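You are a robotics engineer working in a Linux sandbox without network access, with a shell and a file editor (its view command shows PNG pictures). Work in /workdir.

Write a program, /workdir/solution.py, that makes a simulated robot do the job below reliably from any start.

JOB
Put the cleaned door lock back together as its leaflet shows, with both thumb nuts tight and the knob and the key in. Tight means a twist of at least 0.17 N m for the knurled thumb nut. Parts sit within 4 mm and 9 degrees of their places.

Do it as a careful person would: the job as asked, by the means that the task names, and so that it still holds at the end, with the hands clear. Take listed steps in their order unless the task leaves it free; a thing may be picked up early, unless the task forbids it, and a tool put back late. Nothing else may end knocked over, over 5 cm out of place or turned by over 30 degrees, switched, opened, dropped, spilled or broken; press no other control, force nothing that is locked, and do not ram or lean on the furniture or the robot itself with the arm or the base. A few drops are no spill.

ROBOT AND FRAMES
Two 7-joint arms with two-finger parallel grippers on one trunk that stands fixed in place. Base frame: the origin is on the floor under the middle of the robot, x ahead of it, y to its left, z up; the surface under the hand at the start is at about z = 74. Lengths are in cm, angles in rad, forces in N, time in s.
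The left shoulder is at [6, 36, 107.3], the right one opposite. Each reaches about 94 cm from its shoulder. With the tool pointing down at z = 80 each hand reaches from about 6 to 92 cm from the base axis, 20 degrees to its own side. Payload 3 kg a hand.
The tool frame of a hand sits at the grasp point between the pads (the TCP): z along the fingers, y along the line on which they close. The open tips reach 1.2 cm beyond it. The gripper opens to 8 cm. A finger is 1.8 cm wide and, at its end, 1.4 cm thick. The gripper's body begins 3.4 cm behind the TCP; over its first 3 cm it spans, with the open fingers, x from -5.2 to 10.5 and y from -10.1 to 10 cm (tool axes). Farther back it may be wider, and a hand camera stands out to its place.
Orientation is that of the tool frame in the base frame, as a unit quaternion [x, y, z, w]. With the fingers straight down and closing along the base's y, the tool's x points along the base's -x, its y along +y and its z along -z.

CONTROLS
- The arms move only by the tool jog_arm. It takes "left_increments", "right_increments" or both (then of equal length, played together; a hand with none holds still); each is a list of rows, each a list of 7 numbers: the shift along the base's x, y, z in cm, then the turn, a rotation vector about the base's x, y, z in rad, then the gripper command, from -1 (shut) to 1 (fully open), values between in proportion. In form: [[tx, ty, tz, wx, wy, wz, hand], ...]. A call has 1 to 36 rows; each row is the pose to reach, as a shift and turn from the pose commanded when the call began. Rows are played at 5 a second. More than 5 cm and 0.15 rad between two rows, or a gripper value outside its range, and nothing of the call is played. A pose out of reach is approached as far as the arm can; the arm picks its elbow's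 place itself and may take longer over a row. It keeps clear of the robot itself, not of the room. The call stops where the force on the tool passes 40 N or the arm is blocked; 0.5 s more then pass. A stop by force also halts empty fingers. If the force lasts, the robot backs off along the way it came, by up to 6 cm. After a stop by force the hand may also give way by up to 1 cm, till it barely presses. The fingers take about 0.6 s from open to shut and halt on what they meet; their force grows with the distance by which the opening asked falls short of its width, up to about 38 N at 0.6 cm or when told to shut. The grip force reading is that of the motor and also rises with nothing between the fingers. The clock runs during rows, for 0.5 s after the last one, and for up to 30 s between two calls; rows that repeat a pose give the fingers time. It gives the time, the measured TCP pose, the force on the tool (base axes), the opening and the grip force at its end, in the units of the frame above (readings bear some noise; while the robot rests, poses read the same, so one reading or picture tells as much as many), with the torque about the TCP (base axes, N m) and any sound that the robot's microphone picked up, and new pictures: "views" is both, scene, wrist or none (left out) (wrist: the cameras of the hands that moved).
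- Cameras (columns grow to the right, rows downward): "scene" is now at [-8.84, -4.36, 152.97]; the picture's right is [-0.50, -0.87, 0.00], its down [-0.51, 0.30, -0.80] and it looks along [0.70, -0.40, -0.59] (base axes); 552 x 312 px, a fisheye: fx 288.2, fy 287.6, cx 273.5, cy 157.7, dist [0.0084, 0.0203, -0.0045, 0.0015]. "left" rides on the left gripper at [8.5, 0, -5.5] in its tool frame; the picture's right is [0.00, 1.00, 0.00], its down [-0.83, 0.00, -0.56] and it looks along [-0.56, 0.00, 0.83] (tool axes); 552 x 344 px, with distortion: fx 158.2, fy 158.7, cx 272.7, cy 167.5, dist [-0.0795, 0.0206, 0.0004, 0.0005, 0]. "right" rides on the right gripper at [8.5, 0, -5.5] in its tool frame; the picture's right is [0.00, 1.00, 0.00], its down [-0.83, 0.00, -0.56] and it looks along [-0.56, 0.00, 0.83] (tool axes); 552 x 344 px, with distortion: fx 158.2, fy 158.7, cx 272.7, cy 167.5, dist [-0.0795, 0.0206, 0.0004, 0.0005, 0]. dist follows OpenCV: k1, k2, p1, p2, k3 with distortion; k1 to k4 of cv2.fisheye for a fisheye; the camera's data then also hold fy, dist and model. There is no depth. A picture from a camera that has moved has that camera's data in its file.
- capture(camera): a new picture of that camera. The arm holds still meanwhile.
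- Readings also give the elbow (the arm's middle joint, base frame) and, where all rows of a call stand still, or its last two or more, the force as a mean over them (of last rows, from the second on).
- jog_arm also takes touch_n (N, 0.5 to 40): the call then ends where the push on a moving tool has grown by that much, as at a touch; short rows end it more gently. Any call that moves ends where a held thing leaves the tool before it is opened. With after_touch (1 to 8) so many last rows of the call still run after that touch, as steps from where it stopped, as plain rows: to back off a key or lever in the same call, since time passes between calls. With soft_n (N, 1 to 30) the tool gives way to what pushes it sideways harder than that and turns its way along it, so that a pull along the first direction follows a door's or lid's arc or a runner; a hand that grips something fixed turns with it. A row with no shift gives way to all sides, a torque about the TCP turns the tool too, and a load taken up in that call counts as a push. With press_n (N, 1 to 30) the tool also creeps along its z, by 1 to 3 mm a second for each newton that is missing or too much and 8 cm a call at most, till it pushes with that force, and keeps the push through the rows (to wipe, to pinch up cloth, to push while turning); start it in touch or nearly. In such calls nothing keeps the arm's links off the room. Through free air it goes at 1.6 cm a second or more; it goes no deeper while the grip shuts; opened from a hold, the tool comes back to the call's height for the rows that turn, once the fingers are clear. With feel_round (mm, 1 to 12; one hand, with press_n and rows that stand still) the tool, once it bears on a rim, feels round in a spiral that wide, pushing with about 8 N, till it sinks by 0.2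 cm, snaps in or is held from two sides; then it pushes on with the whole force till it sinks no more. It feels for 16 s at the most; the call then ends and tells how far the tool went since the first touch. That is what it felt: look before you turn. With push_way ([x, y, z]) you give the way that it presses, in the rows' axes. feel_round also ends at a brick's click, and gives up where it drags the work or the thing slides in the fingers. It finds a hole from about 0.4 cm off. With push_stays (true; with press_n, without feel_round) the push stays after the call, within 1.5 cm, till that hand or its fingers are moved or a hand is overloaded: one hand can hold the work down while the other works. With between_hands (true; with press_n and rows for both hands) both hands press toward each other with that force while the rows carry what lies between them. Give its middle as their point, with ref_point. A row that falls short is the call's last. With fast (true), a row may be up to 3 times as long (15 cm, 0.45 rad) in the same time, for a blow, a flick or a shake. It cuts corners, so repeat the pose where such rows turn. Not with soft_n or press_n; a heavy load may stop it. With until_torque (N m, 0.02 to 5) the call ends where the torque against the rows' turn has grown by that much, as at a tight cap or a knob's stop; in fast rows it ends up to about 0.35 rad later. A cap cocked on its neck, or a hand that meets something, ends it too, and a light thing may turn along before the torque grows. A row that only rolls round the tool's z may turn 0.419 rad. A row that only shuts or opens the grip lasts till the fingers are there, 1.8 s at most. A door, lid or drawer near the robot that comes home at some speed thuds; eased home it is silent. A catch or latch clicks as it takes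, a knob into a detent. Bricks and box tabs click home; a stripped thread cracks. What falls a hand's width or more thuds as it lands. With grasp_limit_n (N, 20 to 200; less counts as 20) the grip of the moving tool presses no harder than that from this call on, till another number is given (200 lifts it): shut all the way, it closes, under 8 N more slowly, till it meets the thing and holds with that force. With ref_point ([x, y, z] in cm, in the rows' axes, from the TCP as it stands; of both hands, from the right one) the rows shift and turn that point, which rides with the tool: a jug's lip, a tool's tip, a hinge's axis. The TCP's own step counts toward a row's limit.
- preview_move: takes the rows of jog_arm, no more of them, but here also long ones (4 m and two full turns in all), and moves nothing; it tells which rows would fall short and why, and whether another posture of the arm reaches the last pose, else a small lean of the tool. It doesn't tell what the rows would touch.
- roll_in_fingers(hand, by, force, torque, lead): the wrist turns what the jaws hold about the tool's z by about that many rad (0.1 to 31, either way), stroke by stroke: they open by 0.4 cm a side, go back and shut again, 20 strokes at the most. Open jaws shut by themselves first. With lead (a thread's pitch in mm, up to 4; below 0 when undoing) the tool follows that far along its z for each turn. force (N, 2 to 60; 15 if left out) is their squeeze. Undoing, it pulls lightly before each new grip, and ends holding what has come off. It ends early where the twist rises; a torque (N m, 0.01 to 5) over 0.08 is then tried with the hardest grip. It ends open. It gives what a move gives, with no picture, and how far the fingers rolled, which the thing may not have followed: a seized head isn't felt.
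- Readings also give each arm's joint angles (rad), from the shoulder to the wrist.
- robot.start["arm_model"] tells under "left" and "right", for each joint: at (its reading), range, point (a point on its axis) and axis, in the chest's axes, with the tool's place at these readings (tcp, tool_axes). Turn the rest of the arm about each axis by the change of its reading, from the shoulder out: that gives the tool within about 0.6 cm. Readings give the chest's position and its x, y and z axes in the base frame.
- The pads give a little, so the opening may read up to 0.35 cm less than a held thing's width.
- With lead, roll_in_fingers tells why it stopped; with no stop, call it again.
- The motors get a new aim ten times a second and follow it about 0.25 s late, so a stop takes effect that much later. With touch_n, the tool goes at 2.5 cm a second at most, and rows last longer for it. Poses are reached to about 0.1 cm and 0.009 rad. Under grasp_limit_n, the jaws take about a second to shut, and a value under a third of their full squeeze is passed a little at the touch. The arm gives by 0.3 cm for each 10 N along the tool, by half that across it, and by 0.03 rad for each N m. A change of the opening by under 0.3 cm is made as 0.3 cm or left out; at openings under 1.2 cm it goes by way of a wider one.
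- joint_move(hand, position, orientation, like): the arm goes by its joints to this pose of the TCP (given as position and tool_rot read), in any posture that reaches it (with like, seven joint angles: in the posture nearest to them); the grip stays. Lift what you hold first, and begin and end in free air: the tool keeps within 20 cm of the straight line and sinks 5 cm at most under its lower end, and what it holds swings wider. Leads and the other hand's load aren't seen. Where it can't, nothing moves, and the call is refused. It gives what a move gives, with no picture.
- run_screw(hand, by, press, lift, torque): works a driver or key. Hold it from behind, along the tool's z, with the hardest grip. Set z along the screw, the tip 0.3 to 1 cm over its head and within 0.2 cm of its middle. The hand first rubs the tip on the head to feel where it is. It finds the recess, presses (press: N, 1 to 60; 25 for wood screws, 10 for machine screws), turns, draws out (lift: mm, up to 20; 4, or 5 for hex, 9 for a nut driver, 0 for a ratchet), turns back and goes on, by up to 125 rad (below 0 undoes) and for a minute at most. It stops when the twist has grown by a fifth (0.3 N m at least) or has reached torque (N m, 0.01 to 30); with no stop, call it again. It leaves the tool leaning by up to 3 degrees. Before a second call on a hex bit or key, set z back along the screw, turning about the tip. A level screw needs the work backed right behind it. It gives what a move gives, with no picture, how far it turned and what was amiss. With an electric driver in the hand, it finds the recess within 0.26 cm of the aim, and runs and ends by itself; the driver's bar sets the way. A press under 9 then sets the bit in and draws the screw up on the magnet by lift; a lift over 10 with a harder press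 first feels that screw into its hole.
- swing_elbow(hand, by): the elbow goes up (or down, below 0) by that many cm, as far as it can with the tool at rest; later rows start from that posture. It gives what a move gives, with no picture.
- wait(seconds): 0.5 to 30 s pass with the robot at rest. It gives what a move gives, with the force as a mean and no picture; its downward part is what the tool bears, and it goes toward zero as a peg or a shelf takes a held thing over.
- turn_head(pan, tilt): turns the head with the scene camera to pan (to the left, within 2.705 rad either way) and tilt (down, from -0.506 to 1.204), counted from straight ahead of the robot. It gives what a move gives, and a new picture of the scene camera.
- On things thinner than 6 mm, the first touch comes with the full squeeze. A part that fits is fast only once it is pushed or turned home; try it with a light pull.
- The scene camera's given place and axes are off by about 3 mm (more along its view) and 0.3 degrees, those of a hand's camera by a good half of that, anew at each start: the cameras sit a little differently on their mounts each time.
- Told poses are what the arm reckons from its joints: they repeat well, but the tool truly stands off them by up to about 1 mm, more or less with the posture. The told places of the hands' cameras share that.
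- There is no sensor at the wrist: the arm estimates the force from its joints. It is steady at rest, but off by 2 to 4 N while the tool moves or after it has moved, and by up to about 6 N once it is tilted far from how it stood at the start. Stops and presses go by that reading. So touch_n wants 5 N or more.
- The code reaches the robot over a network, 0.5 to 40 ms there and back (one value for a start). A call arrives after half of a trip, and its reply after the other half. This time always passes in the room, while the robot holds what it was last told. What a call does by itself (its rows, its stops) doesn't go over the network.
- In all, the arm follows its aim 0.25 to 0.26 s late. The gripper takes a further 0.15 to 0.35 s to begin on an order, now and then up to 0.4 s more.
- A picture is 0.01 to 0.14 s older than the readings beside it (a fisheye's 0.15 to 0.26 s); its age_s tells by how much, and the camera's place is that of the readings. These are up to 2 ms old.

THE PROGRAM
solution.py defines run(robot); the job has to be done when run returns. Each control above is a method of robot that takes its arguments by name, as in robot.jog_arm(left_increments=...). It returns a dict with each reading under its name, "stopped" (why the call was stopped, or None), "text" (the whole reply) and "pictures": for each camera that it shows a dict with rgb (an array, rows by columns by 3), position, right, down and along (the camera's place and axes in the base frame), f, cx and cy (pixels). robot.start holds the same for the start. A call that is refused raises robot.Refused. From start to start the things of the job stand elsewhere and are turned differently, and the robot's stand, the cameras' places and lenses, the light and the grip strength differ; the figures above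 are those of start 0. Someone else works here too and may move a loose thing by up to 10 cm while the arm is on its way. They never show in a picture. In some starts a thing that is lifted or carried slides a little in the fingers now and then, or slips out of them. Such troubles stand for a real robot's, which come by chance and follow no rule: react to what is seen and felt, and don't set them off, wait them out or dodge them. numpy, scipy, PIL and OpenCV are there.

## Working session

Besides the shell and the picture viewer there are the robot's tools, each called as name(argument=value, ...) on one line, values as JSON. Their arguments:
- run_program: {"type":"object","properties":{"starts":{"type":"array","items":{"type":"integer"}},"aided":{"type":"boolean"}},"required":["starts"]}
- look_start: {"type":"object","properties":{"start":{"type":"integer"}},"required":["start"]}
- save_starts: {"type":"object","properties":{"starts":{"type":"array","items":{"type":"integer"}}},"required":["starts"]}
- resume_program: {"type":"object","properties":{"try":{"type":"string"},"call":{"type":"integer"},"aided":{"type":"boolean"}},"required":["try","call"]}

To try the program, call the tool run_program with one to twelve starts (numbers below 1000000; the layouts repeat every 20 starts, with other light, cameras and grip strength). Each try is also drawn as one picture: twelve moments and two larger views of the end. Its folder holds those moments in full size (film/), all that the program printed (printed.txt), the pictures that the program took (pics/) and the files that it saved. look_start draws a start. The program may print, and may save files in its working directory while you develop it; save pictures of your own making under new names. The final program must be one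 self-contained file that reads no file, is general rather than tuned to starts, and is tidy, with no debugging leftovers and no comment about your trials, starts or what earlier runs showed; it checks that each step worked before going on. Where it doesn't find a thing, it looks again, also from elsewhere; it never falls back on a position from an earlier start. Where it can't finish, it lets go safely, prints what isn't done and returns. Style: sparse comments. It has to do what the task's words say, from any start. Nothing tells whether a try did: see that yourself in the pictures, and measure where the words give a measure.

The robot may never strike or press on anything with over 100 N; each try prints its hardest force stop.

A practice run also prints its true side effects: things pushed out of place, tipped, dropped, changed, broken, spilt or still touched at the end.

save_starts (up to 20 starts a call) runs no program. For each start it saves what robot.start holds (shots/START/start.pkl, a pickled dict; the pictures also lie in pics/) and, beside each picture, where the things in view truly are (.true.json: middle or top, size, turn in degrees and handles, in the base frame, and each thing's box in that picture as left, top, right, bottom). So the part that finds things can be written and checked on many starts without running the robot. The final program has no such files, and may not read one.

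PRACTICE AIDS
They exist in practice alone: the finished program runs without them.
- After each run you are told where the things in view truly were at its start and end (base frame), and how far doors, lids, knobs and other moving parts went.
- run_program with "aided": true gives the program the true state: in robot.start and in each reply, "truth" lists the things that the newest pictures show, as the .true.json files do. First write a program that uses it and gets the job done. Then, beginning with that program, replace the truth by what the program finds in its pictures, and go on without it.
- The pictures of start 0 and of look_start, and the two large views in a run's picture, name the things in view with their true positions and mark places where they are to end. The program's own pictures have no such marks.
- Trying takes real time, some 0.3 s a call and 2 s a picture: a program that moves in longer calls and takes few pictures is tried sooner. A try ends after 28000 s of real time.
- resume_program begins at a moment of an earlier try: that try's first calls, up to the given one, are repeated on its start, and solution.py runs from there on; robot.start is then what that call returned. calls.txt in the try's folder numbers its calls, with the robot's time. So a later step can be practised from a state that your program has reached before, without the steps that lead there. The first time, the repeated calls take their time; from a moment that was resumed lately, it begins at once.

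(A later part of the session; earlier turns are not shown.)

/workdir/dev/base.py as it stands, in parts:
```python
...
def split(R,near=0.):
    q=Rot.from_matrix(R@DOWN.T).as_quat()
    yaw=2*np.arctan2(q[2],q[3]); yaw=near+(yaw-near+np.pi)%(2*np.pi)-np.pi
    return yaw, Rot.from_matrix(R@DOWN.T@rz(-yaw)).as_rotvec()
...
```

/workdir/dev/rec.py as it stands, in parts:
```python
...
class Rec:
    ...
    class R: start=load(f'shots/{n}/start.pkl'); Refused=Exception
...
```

View /workdir/tmp/o.png

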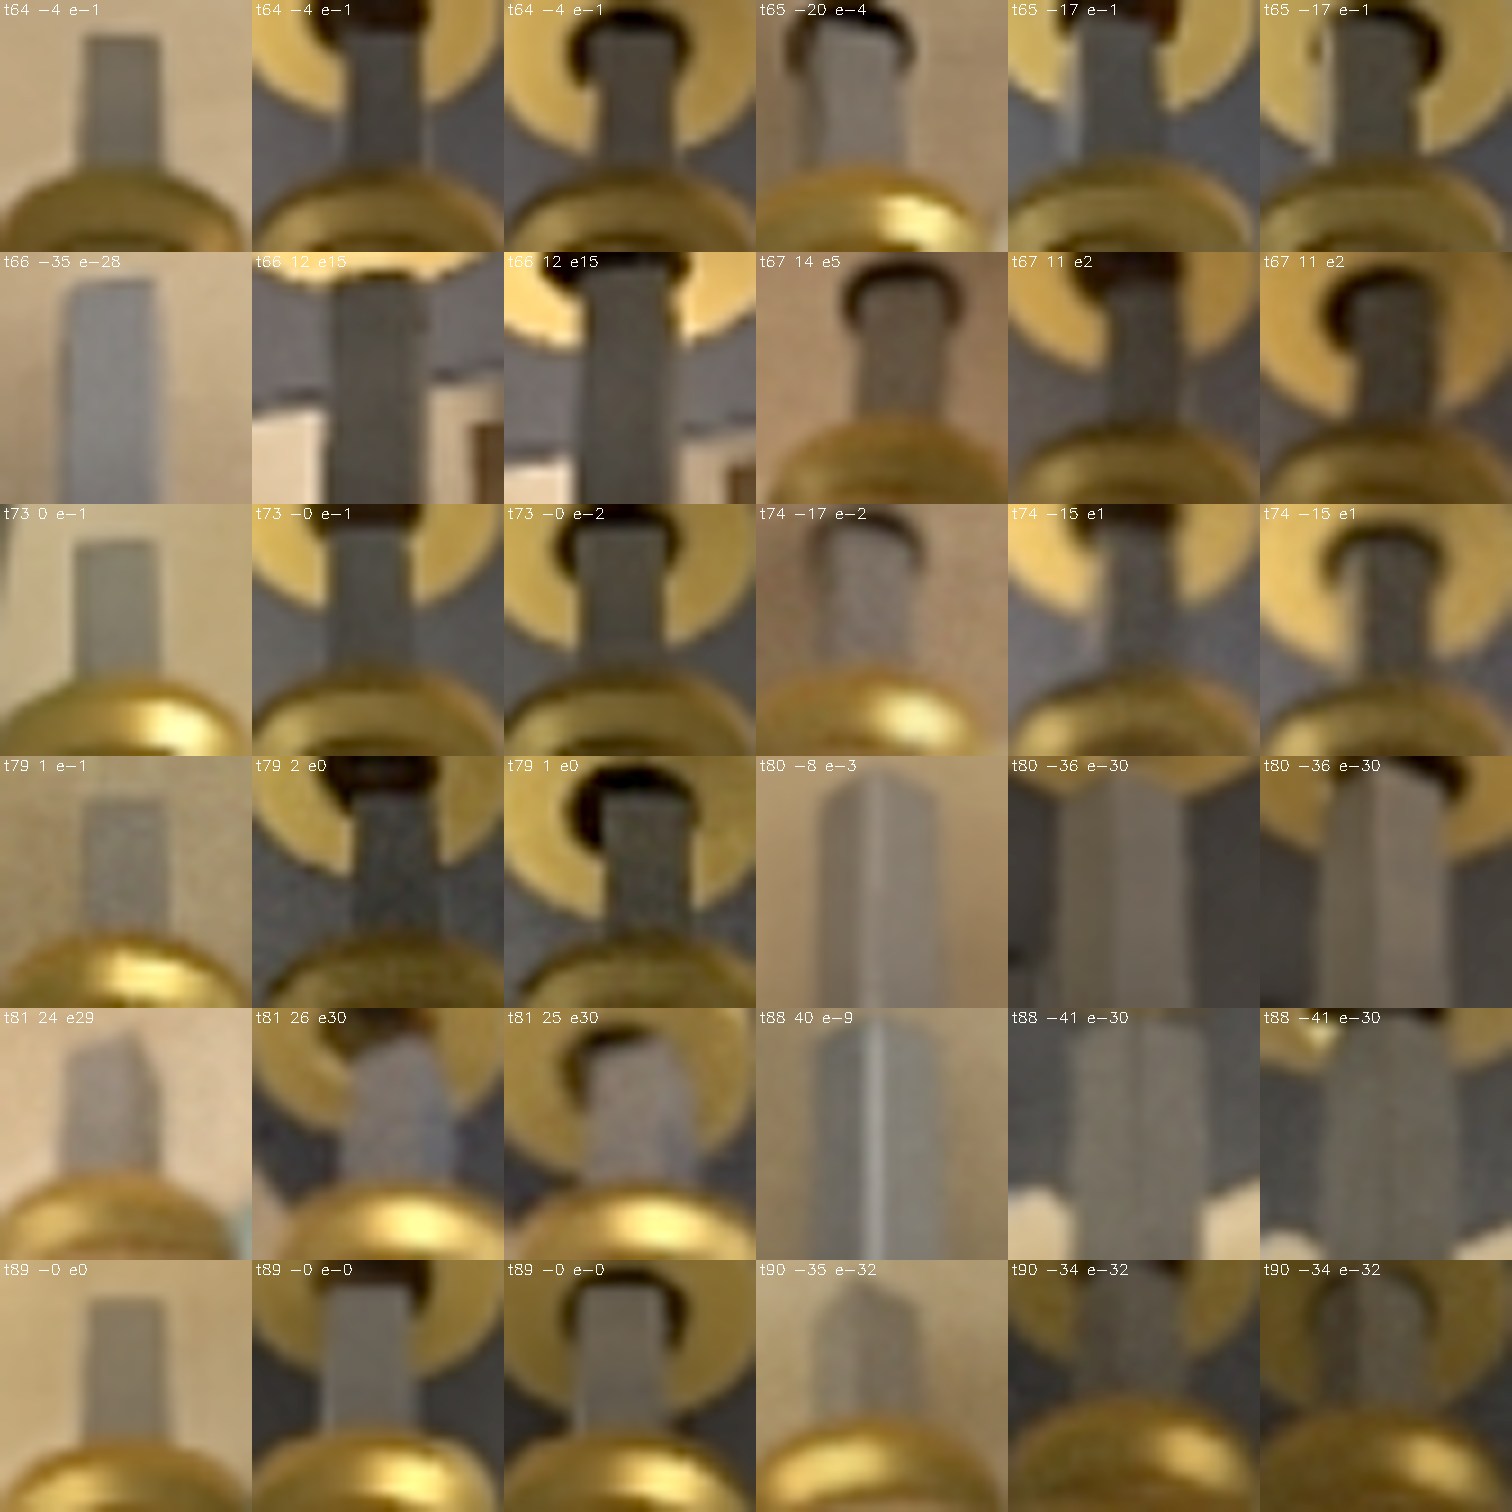

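```bash
cd /workdir; ls runs/*/rec.pkl | sed 's/runs.//; s/_start.*//' | uniq -c | tr '\n' ' '; sed -n 1,75p src/a_geometry.py; cat src/g_worker.py
```

```text
      1 010       1 011       1 012       3 013       6 014       6 015       3 023       9 024       9 025       9 026       6 027      10 028 """Reassemble the door lock in the order of its leaflet. Lengths are in cm, poses are 4x4 matrices."""
import itertools
from contextlib import contextmanager
from dataclasses import dataclass, replace
from functools import cache, cached_property
from operator import itemgetter

import cv2
import numpy as np
from scipy import ndimage
from scipy.spatial import cKDTree
from scipy.spatial.transform import Rotation

X, Y, Z = np.eye(3)
rad = np.radians
SCORE = itemgetter(1)


class Trouble(Exception):
    """A step can't be carried out as planned."""


@contextmanager
def trying():
    """Reports a trouble and goes on."""
    try:
        yield
    except Trouble as trouble:
        print(trouble)


def unit(v):
    return v / (np.linalg.norm(v, axis=-1, keepdims=True) + 1e-12)


def turn(vector):
    return cv2.Rodrigues(np.asarray(vector, float))[0]


def rotvec(matrix):
    return Rotation.from_matrix(matrix[:3, :3]).as_rotvec()


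def frame(origin=(0, 0, 0), axes=np.eye(3)):
    pose = np.eye(4)
    pose[:3, :3], pose[:3, 3] = axes, origin
    return pose


def inv(pose):
    return frame(-pose[:3, 3] @ pose[:3, :3], pose[:3, :3].T)


def apply(pose, points):
    return np.asarray(points, float) @ pose[:3, :3].T + pose[:3, 3]


def shifted(pose, by):
    return frame(pose[:3, 3] + by, pose[:3, :3])


def twisted(pose, twist, about):
    axes = turn(twist[3:])
    return frame(about + twist[:3] + axes @ (pose[:3, 3] - about), axes @ pose[:3, :3])


def twist_between(a, b):
    return np.r_[b[:3, 3] - a[:3, 3], rotvec(b @ inv(a))]


def angle(a, b):
    return np.arccos(np.clip(unit(a) @ unit(b), -1, 1))


def wrapped(turned):


# The ways to where the hands wait, in the base frame. The left one's keeps its elbow off the wall.
PARKING = {"left": [(48, 33, 112), (33, 34, 120)], "right": [(40, -52, 105)]}


class Worker:
    """Moves one arm at a time about the scene, and looks with it, while the other waits aside."""

    def __init__(self, robot):
        self.scene, self.right, self.left = Scene(), Arm(robot, "right"), Arm(robot, "left")
        self.arm, self.held, self.in_hand, self.case_lost = self.right, None, None, False
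        self.tallest = TALLEST
        self.rows = itertools.cycle([(-19, -6, 7), (-22, -2, 12), (-14, -2, 10)])

    def begin(self):
        for arm in (self.left, self.right):
            self.rise(arm)
        self.park(self.left)
        for spot in ((-5, 0, 31), (-5, -14, 31), (-5, 14, 31), (5, 0, 28), (-14, 0, 28)):
            self.arm.swing_to(camera_at(np.array(spot), 0, rad(15)))
            view = self.arm.look()
            fits = [fit(CASE, guess, [view], LEVEL, reaches=(5, 4, 3, 2, 1.5)) for guess in case_guesses(view, 45, 8)]
            lock, support = max(fits, key=SCORE, default=(HOME, 0))
            if support > 0.28:
                self.right.origin = self.left.origin = self.right.origin @ lock
                return self.calibrate()
        raise Trouble("the lock case is not to be seen")

    def rise(self, arm):
        arm.move(shifted(arm.aim, Z * max(0, 20 - arm.aim[2, 3])), step=4.5)

    def unfold(self):
        """Swings an arm that has run out of reach up and away by its joints, along the clearest way."""
        arm, heights, ways = self.arm, self.scene.heights(), []
        for x, y, z in itertools.product((0, -8, 8), (0, -8, 8, 16), (18, 26)):
            goal = shifted(arm.pose, (x, y, z - arm.pose[2, 3]))
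            joints = arm.posture(goal)
            if joints is not None:
                gaps = [heights.room(tool, arm.width, 0.3) for tool in arm.sweep(joints, 30)]
                ways.append((goal, np.minimum(gaps, 1).sum() - 0.01 * np.hypot(x, y)))
        if ways:
            arm.swing_to(max(ways, key=SCORE)[0])

    def park(self, arm):
        self.rise(arm)
        for spot in PARKING[arm.side]:
            arm.swing_to(inv(arm.origin) @ frame(spot, tool_axes(0)))

    def use(self, arm):
        if arm is not self.arm:
            self.park(self.arm)
            self.arm = arm
            for spot in PARKING[arm.side][-2::-1]:
                arm.swing_to(inv(arm.origin) @ frame(spot, tool_axes(0)))
            arm.swing_to(camera_at(np.array([0, -6, 28]), rad(90)))
        if not arm.calibrated:
            self.calibrate()

    def calibrate(self):
        """Finds the camera's seat and the lock's place from views all round, and its height by a touch on the rim."""
        arm, lock, views = self.arm, self.scene.lock, []
        for bearing, yaw in ((-50, -45), (10, 20), (50, 90), (130, 90), (180, 180), (240, 225)):
            pose = lock @ camera_at(Z * 14.3 - turn(Z * rad(bearing)) @ X * 6.5, rad(yaw))
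            if arm.posture(pose) is not None and self.scene.heights().room(pose, 8, 0.8) > 0:
                self.travel(pose, 8)
                views.append(arm.look())
        if arm is self.right:
            calibrate(arm, views, lock, [])
            above = frame((0, CASE.low[1] + 0.2, RIM + 2.2), tool_axes(rad(90)))
            self.travel(above, 0)
            arm.move(shifted(above, -2 * Z), step=0.1, touch_n=5)
            arm.origin = shifted(arm.origin, Z * (arm.pose[2, 3] - RIM - TIPS - 0.03))
            self.left.origin = arm.origin
        if calibrate(arm, views, lock, self.scene.things()[1:]) < 0.3:
            raise Trouble("the case doesn't look as it should")
        arm.calibrated = True

    def room(self, heights, tool):
        gap = heights.room(tool, self.arm.opening, 0.5)
        if self.held is None:
            return min(gap, tool[2, 3] - self.tallest - 0.3)
        points = apply(tool @ self.in_hand, self.held.shape.skin)
        return min(gap, heights.gap(points, 0.6) - 0.08 * self.held.shape.radius, points[:, 2].min() - 1.5)

    def travel(self, goal, opening=None):
        """Goes up, across and down, clear of everything; an empty hand takes the new opening once it is up."""
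        arm, heights, step = self.arm, self.scene.heights(self.held), 4.5 if self.held is None else 2.5
        if self.held is None:
            arm.straighten(self.tallest)
        way = arm.way_to(goal, 0.8 * step)
        cruise = max(pose[2, 3] + 1.2 - self.room(heights, pose) for pose in way)
        way = [shifted(pose, Z * max(0, cruise - pose[2, 3])) for pose in way]
        stop = arm.move(way[0], step, rest=0) if way[0][2, 3] > arm.aim[2, 3] + 0.5 else None
        arm.opening = arm.opening if opening is None else opening
        way = [arm.aim] + way[1:] + [way[-1]]
        stop = stop or arm.follow([pose for a, b in zip(way, way[1:]) for pose in arm.line_to(b, step, a)])
        if not stop and way[-1][2, 3] > goal[2, 3] + 0.01:
            stop = arm.move(goal, 0.5, touch_n=8) if goal[2, 3] < self.tallest else arm.move(goal, step)
        if stop:
            raise Trouble(f"the {arm.side} arm was stopped on its way: {stop}")

    def viewpoint(self, centre, whole, taken):
        """A pose, with its bearing, that shows the centre and if may be the whole, and isn't at a bearing taken."""
        def pose_at(bearing, yaw, radius):
            height = max(self.tallest + 7.3, 2 * whole[:, 2].max())
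            return camera_at(np.r_[centre[:2], height] - turn(Z * bearing) @ X * radius, yaw)

        def cost(option):
            bearing, yaw, radius = option
            crowding = sum(max(0, rad(80) - wrapped(bearing - other)) for other in taken)
            cut_off = max(0, ((centre - whole) @ turn(Z * yaw)[:, 0]).max() - radius * np.cos(bearing - yaw) - 2.8)
            effort = wrapped(yaw - facing) + 1.5 * self.arm.strain(pose_at(*option))
            return 4 * crowding + 0.6 * cut_off + effort - 0.1 * wrapped(bearing - yaw) + 0.4 * abs(radius - 8.5)

        heights, facing = self.scene.heights(), np.arctan2(*-self.arm.aim[1::-1, 0])
        options = [(yaw + aside, yaw, radius) for yaw in rad(np.arange(0, 360, 30))
                   for aside in rad([-80, -55, -30, 0, 30, 55, 80]) for radius in (8.5, 5, 12)]
        for option in sorted(options, key=cost):
            pose = pose_at(*option)
            if heights.room(pose, 8, 0.6) > 0 and self.arm.posture(pose) is not None:
                return pose, option[0]
        raise Trouble("there is nowhere to look from")

    def look_round(self, centre, whole, taken):
        views = []
        for _ in range(3):
            pose, bearing = self.viewpoint(centre, whole, taken)
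            self.travel(pose, 8)
            views.append(self.arm.look())
            taken.append(bearing)
        return views

    def survey(self, sought=None):
        """Looks the whole table over, each time from other spots, and finds the case and the loose parts anew."""
        self.use(self.right)
        scene, views = self.scene, []
        for y, way in zip(next(self.rows), (1, -1, 1)):
            if y > 0:
                scene.map_surroundings(views)
            for x in (-22 * way, 0, 22 * way):
                for back, yaw in itertools.product((0, 4, 8), (90, 120, 60, 150, 30)):
                    pose = camera_at(np.array([x - np.sign(x) * back, y, 22]), rad(yaw), rad(10))
                    if scene.heights().room(pose, 8, 0.8) > 0.5 and self.arm.posture(pose) is not None:
                        self.travel(pose, 8)
                        views.append(self.arm.look())
                        break
        scene.map_surroundings(views)
        central = sorted(views, key=lambda view: np.linalg.norm(view.eye - scene.lock[:3, 3]))[:3]
        self.case_lost = False
        scene.follow_lock(central)
        missing = [part for part in scene.loose
                   if (scene.gone(part, views) if part.sure else part is sought or not part.astray)]
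        scene.survey(views, missing, sought)

    def find(self, part):
        """Makes sure from near by how a loose part lies, and that nothing round it has been moved."""
        scene, self.tallest = self.scene, TALLEST + RIM * (part.tall and part.astray)
        self.use(self.right)
        if part.pose is None:
            self.survey(part)
        for attempt in range(6):
            spot, whole, taken = part.centre, apply(part.pose, part.shape.corners), []
            views = self.look_round(spot, whole, taken)
            pose, merit = scene.inspect(part, views, part.astray)
            if merit < part.least + 0.05 and (part.astray or merit > 0.35):
                views += self.look_round(spot, whole, taken)
                pose, merit = max((scene.inspect(part, views, astray) for astray in (False, True)), key=SCORE)
            if merit < part.least - 0.08 * part.astray:
                part.not_at = part.not_at[-2:] + [spot]
                self.survey(part)
                if part.astray and (attempt == 3 or attempt == 1 and part.merit < part.least + 0.1):
                    part.pose = scene.lock @ frame(Z * RIM if part.tall else Z * RIM / 2 - part.shape.centre)
                continue
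            part.pose, part.merit = pose, merit
            part.sure = np.linalg.norm((part.centre - spot)[:2]) < 3
            if attempt == 0 and any(other.merit > other.least and scene.gone(other, views) for other in scene.loose):
                self.survey(part)
            if part.sure:
                part.not_at, self.tallest = [], TALLEST
                return
        raise Trouble(f"the {part.name} is not to be found")
```

```bash
cd /workdir; cat src/d_arm.py; cat src/f_t_planner.py
```

```text
WORK_SPOT = (45, -5, 74.9)
CAMERA, TIPS = np.array([8.5, 0, -5.5]), 1.3


def camera_at(point, yaw, pitch=0.0):
    """The tool pose that puts the hand's camera at a point."""
    axes = tool_axes(yaw, pitch)
    return frame(point - axes @ CAMERA, axes)


class Arm:
    """One arm with its hand camera. Its poses are in the board's frame, which it takes to lie at origin.

    mount and offset are how the camera and the fingers stand off their told places.
    """

    def __init__(self, robot, side):
        self.robot, self.side = robot, side
        self.outward = 1 if side == "left" else -1
        model = robot.start["arm_model"][side]
        chest = frame(robot.start["chest position"], np.array(robot.start["chest axes"]).T)
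        self.zero, self.limits = np.array(model["at"]), np.array(model["range"])
        self.pivots, self.axes = apply(chest, model["point"]), unit(np.array(model["axis"]) @ chest[:3, :3].T)
        self.zero_pose = chest @ frame(model["tcp"], Rotation.from_matrix(np.array(model["tool_axes"]).T).as_matrix())
        self.mount, self.offset, self.origin = np.eye(4), np.eye(4), frame(WORK_SPOT)
        self.sharpening, self.calibrated, self.cramped = 0.0, False, False
        self.read(robot.start)
        self.commanded, self.opening = self.told, 8.0

    @property
    def pose(self):
        return inv(self.origin) @ self.told @ self.offset

    @property
    def aim(self):
        return inv(self.origin) @ self.commanded @ self.offset

    def in_base(self, pose):
        return self.origin @ pose @ inv(self.offset)

    def read(self, reply):
        def own(name):
            return np.array(reply[f"{self.side}_{name}"])

        self.told = frame(own("position"), Rotation.from_quat(own("tool_rot")).as_matrix())
        self.joints, self.width, self.force = own("joint angles"), float(own("width")), own("contact_force")
        return reply

    def chain(self, joints):
        """The tool's pose, and each joint's pivot and axis."""
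        moved, pivots, axes = np.eye(4), [], []
        for pivot, axis, by in zip(self.pivots, self.axes, joints - self.zero):
            pivots.append(apply(moved, pivot))
            axes.append(moved[:3, :3] @ axis)
            spin = turn(axis * by)
            moved = moved @ frame(pivot - spin @ pivot, spin)
        return moved @ self.zero_pose, np.array(pivots), np.array(axes)

    def solve(self, pose, joints):
        """Joint angles for a pose, with the third joint left as it is."""
        joints, free = np.array(joints, float), [0, 1, 3, 4, 5, 6]
        for _ in range(25):
            at, pivots, axes = self.chain(joints)
            error = np.r_[(pose[:3, 3] - at[:3, 3]) / 30, cv2.Rodrigues(pose[:3, :3] @ at[:3, :3].T)[0].ravel()]
            if np.abs(error).max() < 1e-3:
                joints[6] = (joints[6] - self.limits[6].mean() + np.pi) % (2 * np.pi) - np.pi + self.limits[6].mean()
                return joints
            jacobian = np.c_[np.cross(axes, at[:3, 3] - pivots) / 30, axes][free]
            step = np.linalg.solve(jacobian @ jacobian.T + 1e-4 * np.eye(6), jacobian @ error)
            joints[free] += step * min(1, 0.6 / np.abs(step).max())
        return None

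    def posture(self, pose, caution=1.0):
        """A posture clear of the joints' ends, with the elbow up and not out toward the room."""
        pose = self.in_base(pose)
        to = pose[:3, 3] - self.pivots[0]
        heading = np.arctan2(to[1], to[0]) * self.axes[0, 2]
        guess = np.array([heading, 0.4, 0, 2.2, 0, 0.6, 0])
        guess[6] = rotvec(inv(self.chain(guess)[0]) @ pose)[2]
        for swing in (0, 0.3, -0.3, 0.6, -0.6, 0.9, -0.9):
            guess[2] = swing
            joints = self.solve(pose, guess)
            if joints is None:
                if swing == 0:
                    return None
                continue
            margin = np.minimum(joints - self.limits[:, 0], self.limits[:, 1] - joints)
            elbow_out = (self.chain(joints)[1][3, 1] - self.pivots[0, 1]) * self.outward
            if np.all(margin + 0.1 * (1 - caution) > [0.1, 0.1, 0.1, 0.015, 0.1, 0.1, 0.25]) and elbow_out < 3.5:
                return joints
        return None

    def strain(self, tools):
        """How near the wrist would come to the ends of its turn, from 0 to 1, for many poses."""
        tools = self.in_base(tools)
        to = tools[..., :3, 3] - self.pivots[0]
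        wrist = (np.arctan2(to[..., 1], to[..., 0]) + np.arctan2(tools[..., 0, 1], tools[..., 1, 1])) * self.axes[0, 2]
        return ramp(wrapped(wrist - self.limits[6].mean()), np.pi - 1.3, np.pi)

    def sweep(self, joints, count):
        """The tool's poses while each joint turns evenly to a new posture."""
        return inv(self.origin) @ [self.chain(between)[0] for between in np.linspace(self.joints, joints, count)]

    def order(self, control, **arguments):
        try:
            return getattr(self.robot, control)(**arguments)
        except self.robot.Refused as refusal:
            raise Trouble(f"the {self.side} arm refuses: {refusal}") from None

    def swing_to(self, pose):
        joints, pose = self.posture(pose, 0), self.in_base(pose)
        if joints is None:
            raise Trouble(f"the {self.side} arm can't reach that far")
        reply = self.read(self.order("joint_move", hand=self.side, position=pose[:3, 3].tolist(), like=joints.tolist(),
                                     orientation=Rotation.from_matrix(pose[:3, :3]).as_quat().tolist()))
        self.commanded = self.told if reply["stopped"] else pose
        if reply["stopped"]:
            raise Trouble(f"the {self.side} arm was stopped: {reply['stopped']}")

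    def straighten(self, clear):
        """Takes out, above a height, the twist that the upper arm has gathered. A folded arm bears less of it."""
        for height in (clear + 6, clear + 3, clear + 1.3):
            raised = shifted(self.aim, Z * max(0, height - self.aim[2, 3]))
            joints = self.posture(raised, 0)
            if joints is not None:
                twisted_too_far = abs(joints[2] - self.joints[2]) > (0.3 if joints[3] > 2.8 else 0.8)
                if twisted_too_far and not self.move(raised, 4.5, rest=0):
                    if lowest_of_hand(self.sweep(joints, 20), np.full(20, self.width)).min() > clear - 1.2:
                        self.swing_to(raised)
                return

    def off(self, pose):
        """How far the tool is from a pose, a tenth of a radian counting as a centimetre."""
        return np.linalg.norm(twist_between(self.pose, pose) * np.repeat([1, 10], 3))

    def follow(self, poses, **options):
        """Goes through the poses, a fifth of a second each; tells why it stopped on the way, if it did."""
        while poses:
            bridge = self.line_to(poses[0], 4.6)[:-1]
            way = (bridge + poses)[:24]
            rows = [[*twist_between(self.commanded, self.in_base(pose)).tolist(), self.opening / 4 - 1] for pose in way]
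            reply = self.read(self.order("jog_arm", **{f"{self.side}_increments": rows}, **options))
            self.cramped, done = "out of reach" in reply["text"], len(way)
            self.commanded = self.told if reply["stopped"] or self.cramped else self.in_base(way[-1])
            if self.cramped:
                done -= np.argmin([self.off(pose) for pose in way[::-1]])
            if reply["stopped"] or self.off(way[done - 1]) > 2.8:
                return (reply["stopped"] or "out of reach").split(";")[0]
            poses = poses[max(1, done - len(bridge)):]
        return None

    def line_to(self, pose, step=3.0, start=None):
        start = self.aim if start is None else start
        twist = twist_between(start, pose)
        count = int(np.ceil(max(np.linalg.norm(twist[:3]) / step, np.linalg.norm(twist[3:]) / 0.14, 0.5)))
        return [twisted(start, twist * (i + 1) / count, start[:3, 3]) for i in range(count)]

    def way_to(self, goal, step):
        """Poses from here to the goal, much as turning each joint evenly would give them."""
        joints = self.posture(goal)
        joints = self.posture(goal, 0) if joints is None else joints
        if joints is None:
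            raise Trouble(f"the {self.side} arm can't reach that far")
        count = max(np.linalg.norm((goal - self.aim)[:3, 3]) / step, np.abs(joints - self.joints).max() / 0.1)
        way = self.sweep(joints, int(count) + 2)
        errors = np.linspace(twist_between(way[0], self.aim), twist_between(way[-1], goal), len(way))
        return [twisted(pose, error, pose[:3, 3]) for error, pose in zip(errors, way)]

    def move(self, pose, step=3.0, rest=1, **options):
        return self.follow(self.line_to(pose, step) + [pose] * rest, **options)

    def settle(self, pose, within=0.035):
        """Goes to the pose and takes out what friction leaves of the way."""
        self.move(pose, step=1.5)
        for _ in range(3):
            if self.off(pose) > 0.8:
                raise Trouble(f"the {self.side} hand doesn't get to its place")
            error = twist_between(self.pose, pose)
            if np.linalg.norm(error[:2]) < within and abs(error[2]) < 0.1 and np.linalg.norm(error[3:]) < within / 7:
                break
            self.move(twisted(self.aim, 0.8 * np.clip(error, -0.15, 0.15), self.aim[:3, 3]))

    def set_opening(self, opening):
        self.opening = float(np.clip(opening, 0, 8))
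        return self.follow([self.aim] * 3)

    def roll(self, **options):
        reply = self.read(self.order("roll_in_fingers", hand=self.side, **options))
        self.commanded, self.opening = self.told, self.width
        return reply["stopped"], reply["fingers rolled"]

    def look(self):
        return View(self.order("capture", camera=self.side)["pictures"][self.side], self)


@dataclass
class Move:
    """Take the part, lying at pose, with this arm, grip and opening, and bring it to goal (None: into the lock)."""
    part: Part
    arm: Arm
    pose: np.ndarray
    grip: np.record
    opening: float
    cost: float
    goal: np.ndarray = None


class Planner:
    """Chooses the next move for a part: straight in, else to where it can be gripped better, else a part in its way."""

    TIGHTNESS = ((0, 0.9, 0.5), (0.5, 0.5, 0.3), (1.8, 0.25, 0.1))

    def __init__(self, scene, right, left):
        self.scene, self.right, self.left = scene, right, left
        self.rng, self.doubts = np.random.default_rng(0), {}

    def distrust(self, move):
        """Makes moves like one that failed less welcome."""
        self.doubts.setdefault(move.part, []).append(move.pose @ move.grip.tool)

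    @staticmethod
    def reaches(arm, tool):
        above = shifted(tool, Z * max(3, TALLEST + 0.3 - tool[2, 3]))
        return all(arm.posture(pose) is not None for pose in (above, tool, tool @ frame(-2.2 * Z)))

    def picks(self, part, poses, grips, heights, arm):
        """The ways to take a part, which lies at any of the poses, the best first."""
        tools = (np.array(poses)[:, None] @ grips.tool).reshape(-1, 4, 4)
        lean = np.arccos(-np.clip(tools[:, 2, 2], -1, 1))
        costs = np.tile(grips.cost, len(poses)) + 2 * lean + arm.strain(tools)
        for failed in self.doubts.get(part, ()):
            costs += 2 * np.exp(-np.sum((tools - failed) ** 2, (1, 2)))
        index = np.flatnonzero(lean < rad(55))
        index, (extra, slack, margin) = np.tile(index, 3), np.repeat(self.TIGHTNESS, len(index), 0).T
        costs, openings = costs[index] + extra, np.clip(grips.width[index % len(grips)] + 2 * slack, 1.3, 8)
        order = np.argsort(costs, kind="stable")
        for some in np.split(order, range(200, len(order), 1000)):
            for back, wide in itertools.product((0, 1, 2.2), np.unique(margin)):
                free = margin[some] != wide
                free[~free] = heights.fits(tools[index[some[~free]]] @ frame(-back * Z), openings[some[~free]], wide)
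                some = some[free]
            for k in some:
                pose, grip = poses[index[k] // len(grips)], grips[index[k] % len(grips)]
                if part.allows(grip, openings[k]) and self.reaches(arm, tools[index[k]]):
                    yield Move(part, arm, pose, grip, openings[k], costs[k])

    def entries(self, part, place, heights, arm):
        """The grips with which the part can be set in at a place; those with room for the fingers, if there are any."""
        grips = part.grips[[heights.room(place @ grip.tool, 0, 0.2, fingers=False) > 0
                            and self.reaches(arm, place @ grip.tool) for grip in part.grips]]
        grips.cost += 1.5 * arm.strain(place @ grips.tool)
        for margin, sunk in ((0.3, 0), (0.1, 0), (0, 0.25))[0 if len(part.grips) > 10 else 2:]:
            roomy = heights.fits(frame(sunk * Z) @ place @ grips.tool, np.maximum(1.5, grips.width + 0.5), margin)
            if roomy.any():
                return grips[roomy]
        return grips

    def set_downs(self, part, heights, away_from=()):
        """Upright poses on free spots of the board, the most open first."""
        def distance(blocked):
            return cv2.distanceTransform(np.uint8(~blocked), cv2.DIST_L2, 5)[Heights.cells(grid)] * Heights.CELL

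        grid = np.stack(np.meshgrid(np.arange(-24, 25, 3.0), np.arange(-17, 12, 3.0), [0]), -1).reshape(-1, 3)
        free, low = distance(np.abs(heights.values) > 0.1), distance(heights.values > 4)
        merit = np.minimum(free, 5) + 0.3 * np.minimum(low, 12) - 0.03 * np.linalg.norm(grid - part.centre, axis=1)
        for point in away_from:
            merit -= np.maximum(0, 14 - np.linalg.norm((grid - point)[:, :2], axis=1))
        poses = [frame(grid[i] - turn(Z * yaw) @ part.shape.centre * [1, 1, 0], turn(Z * yaw))
                 for i in np.argsort(-merit)[:10] for yaw in rad(self.rng.permutation(12) * 30)]
        footprints = [apply(pose, part.shape.skin) for pose in poses]
        return [pose for pose, points in zip(poses, footprints)
                if heights.at(points, 1.0).max() < 0.1 and heights.at(points).min() > -0.1]

    @staticmethod
    def laid(part, upright, tilt_left):
        """The part's pose over an upright one with so much of its present tilt left, just touching the ground."""
        righted = part.righted(part.pose)
        tilt = np.pi * righted[:3, 0] if righted[2, 2] < -0.9999 else rotvec(aligning(Z, righted[:3, 2]))
        level = turn(-tilt) @ righted[:3, :3]
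        axes = upright[:3, :3] @ level.T @ turn(unit(tilt) * min(tilt_left, np.linalg.norm(tilt))) @ level
        if part.shape is KEY and np.abs(axes[2, 1:]).max() < 0.25:
            # On its edge the key can't be pinched across its bow, so it is set down to topple.
            axes = axes @ turn(Z * np.copysign(0.3, axes[2, 0] * -axes[2, 1]))
        pose = frame(apply(upright, part.shape.centre) - axes @ part.shape.centre, axes) @ inv(righted) @ part.pose
        return shifted(pose, Z * (upright[2, 3] + 0.05 - apply(pose, part.shape.skin)[:, 2].min()))

    def staging(self, part, heights, goals, arm):
        """A move that lays the part down at one of the goals: upright if it can, on its side if it is upside down."""
        tilt = angle(part.righted(part.pose)[:3, 2], Z)
        levels = [(0, 0), (rad(12), 0.5), (rad(24), 1.5), (rad(32), 3)] * (not part.tall)
        levels += [(rad(90), 3), (rad(100), 3.5), (rad(107), 5)] * bool(tilt > rad(120))
        levels += [(tilt, 10)] * bool(tilt > rad(30))
        if not levels or not goals:
            return None
        grips = part.carrying(self.rng)
        tools = np.array([self.laid(part, HOME, tilt_left) for tilt_left, _ in levels])[:, None] @ grips.holding
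        drops = np.maximum(0, 0.05 - lowest_of_hand(tools, grips.width + 1))
        extras = np.array(levels)[:, 1:] + 3 * drops + 99 * (drops > 0.4)
        grips.cost += extras.min(0)
        for move in itertools.islice(self.picks(part, [part.pose], grips[grips.cost < 99], heights, arm), 100):
            index = np.argmax(grips.cost == move.grip.cost)
            level = extras[:, index].argmin()
            for goal in goals:
                goal = shifted(self.laid(part, goal, levels[level][0]), Z * drops[level, index])
                tool = goal @ move.grip.holding
                if heights.room(tool, move.grip.width + 1, 0.3) > -0.1 and self.reaches(arm, tool):
                    return replace(move, goal=goal)
        return None

    def putting_down(self, part, in_hand, arm):
        """Where a held part can be laid down as it is."""
        heights = self.scene.heights(part)
        for goal in self.set_downs(part, heights):
            goal = self.laid(part, goal, np.pi)
            if heights.room(goal @ inv(in_hand), arm.width + 1, 0.3) > -0.4 and self.reaches(arm, goal @ inv(in_hand)):
                return goal
        raise Trouble(f"there is no room to put the {part.name} down")

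    def stowing(self, part, heights, arm):
        """A move that stands the key or the knob in its holder."""
        if not part.tall or part.on_stand(part.pose):
            return None
        grips = self.entries(part, part.stand, heights, arm)
        move = next(self.picks(part, [part.pose @ turned for turned in part.alike], grips, heights, arm), None)
        return move and replace(move, goal=part.stand)

    def raising(self, in_hand, heights):
        """A way that pushes the tip of a key, pinched across its bow, against a holder till the key hangs straight.

        Returns the key's pose in the tool frame by then, and the way if there is room for one.
        """
        bow, swing = apply(in_hand, BOW), np.arctan2(*-in_hand[[0, 2], 2])
        hanging, slope = twisted(in_hand, np.r_[0, 0, 0, -swing * Y], bow), min(abs(swing), rad(60))
        for a, b in (side for block in (KEY_BLOCK, KNOB_BLOCK) for side in zip(block, np.roll(block, -1, 0))):
            along = np.r_[unit(b - a), 0]
            out = np.cross(along, Z)
            tip, axes = np.r_[(a + b) / 2, 0.8] + 0.28 * out, tool_axes(np.arctan2(*out[1::-1]) + np.pi * (swing < 0))
            upright = frame(tip, axes @ hanging[:3, :3])
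            way = [twisted(upright, np.r_[0, 0, 0, along * slope * left], tip)
                   @ inv(twisted(hanging, np.r_[0, 0, 0, Y * swing * left], bow)) for left in np.linspace(1, 0, 20)]
            way = [shifted(way[0], 0.8 * out), *way, way[-1], shifted(way[-1], 0.8 * out)]
            if (heights.fits(np.array(way), np.full(len(way), 2.4), 0.4).all()
                    and heights.gap(apply(way[0] @ in_hand, KEY.skin), 0.3) > 0
                    and all(self.reaches(self.right, tool) for tool in (way[0], way[-1]))):
                return hanging, way
        return hanging, None

    def erecting(self, key, heights):
        """A move that takes a fallen key across its bow, to be raised and put in."""
        grips = key.carrying(self.rng)
        grips = grips[(np.abs(grips.holding[:, 0, 1]) > 0.99) & (grips.width > 2) & (grips.holding[:, 2, 2] < 0.35)]
        for move in itertools.islice(self.picks(key, [key.pose], grips, heights, self.right), 30):
            hanging, way = self.raising(inv(move.grip.holding), heights)
            tool = self.scene.place(key) @ inv(hanging)
            if way and heights.room(tool, 4, 0.2) > 0 and self.reaches(self.right, tool):
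                return move
        return None

    def fetching(self, part, ignored, hopeful):
        heights = self.scene.heights(part, *ignored, hopeful=hopeful)
        grips = self.entries(part, self.scene.place(part), heights, self.right)

        def direct(pose, turns):
            return next(self.picks(part, [pose @ turned for turned in turns], grips, heights, self.right), None)

        move = direct(part.pose, part.alike)
        if part.shape is KEY and not move:
            move = self.erecting(part, heights)
        if not len(grips) or move and move.cost < 3 + 3 * part.tall:
            return move
        upright = [turned for turned in part.alike if turned[2, 2] > 0.999]

        def handy(goal):
            if part.shape is KEY or part.tall and part.pose[2, 2] < -0.5:
                return True
            onward = direct(self.laid(part, goal, np.pi) if part.tall else goal, upright)
            return onward and onward.cost < 6

        @cache
        def goals():
            return list(itertools.islice(filter(handy, self.set_downs(part, heights)), 30))

        for arm in (self.right, self.left):
            if not move or move.cost > 6:
                other = self.stowing(part, heights, arm) or self.staging(part, heights, goals(), arm)
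                move = other if other and (not move or other.cost + 1 < move.cost) else move
        return move

    def clearing(self, other, part):
        heights = self.scene.heights(other)
        goals = self.set_downs(other, heights, [part.centre, self.scene.place(part)[:3, 3]])
        moves = (self.stowing(other, heights, arm) or self.staging(other, heights, goals, arm)
                 for arm in (self.right, self.left))
        return next(filter(None, moves), None)

    def next_move(self, part):
        near = [other for other in self.scene.loose if other is not part and other.pose is not None
                and min(np.linalg.norm(other.centre - at) for at in (part.centre, self.scene.place(part)[:3, 3]))
                < other.shape.radius + (12 if other.tall else 6)]
        rather_kept = sorted(near, key=lambda one: (one.shape is not KEY, -np.linalg.norm(one.centre - part.centre)))
        for hopeful in (False, True):
            move = self.fetching(part, [], hopeful)
            if not move and near and self.fetching(part, near, hopeful):
                blocking = near
                for other in rather_kept:
                    fewer = [one for one in blocking if one is not other]
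                    blocking = fewer if fewer and self.fetching(part, fewer, hopeful) else blocking
                move = next(filter(None, (self.clearing(other, part) for other in blocking)), None)
            if move:
                return move
        raise Trouble(f"there is no room to take the {part.name}")
```

```bash
cd /workdir; cat > dev/t_k4.py <<'E'
from rec import *
def yaw(p): return np.degrees(np.arctan2(p[1,0],p[0,0]))
D=[]
for f in sorted(g for r in ('023','024','025','026','027','028') for g in glob.glob(f'runs/{r}*/rec.pkl')):
    try: R=Rec(f.split('/')[1])
    except Exception as e: print(f,e); continue
    for i,r in enumerate(R.r):
        if r['held']=='knob' and 'check_hold' in r['tag']:
            t=[t for t in (r['truth'] or []) if 'knob' in t['name'] and 'size' in t]
            if t: D.append((f[5:].split('/')[0],i,r,t[0]))
pickle.dump(D,open('tmp/knob2.pkl','wb'))
print(len(D)); print(D[0][3]); print([(d[0][:3]+d[0][9:],d[1],d[2]['tag']) for d in D[:12]])
E
time python dev/t_k4.py
```

```text
171
{'name': 'brass door knob', 'centre': [56.7, -2.8, 79.7], 'size': [4.4, 4.4, 6.4], 'yaw': 180.0, 'tilt': 2, 'foot_top_z': [76.4, 83.0]}
[('02362', 23, '/lift/check_hold'), ('02362', 24, '/insert/check_hold'), ('02362', 25, '/insert/check_hold'), ('02463', 84, '/lift/check_hold'), ('02463', 85, '/insert/check_hold'), ('02463', 86, '/insert/check_hold'), ('02463', 176, '/lift/check_hold'), ('02463', 177, '/insert/check_hold'), ('02463', 178, '/insert/check_hold'), ('02463', 240, '/lift/check_hold'), ('02463', 241, '/insert/check_hold'), ('02463', 242, '/insert/check_hold')]
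real	0m4.067s
user	0m1.905s
sys	0m1.891s
```

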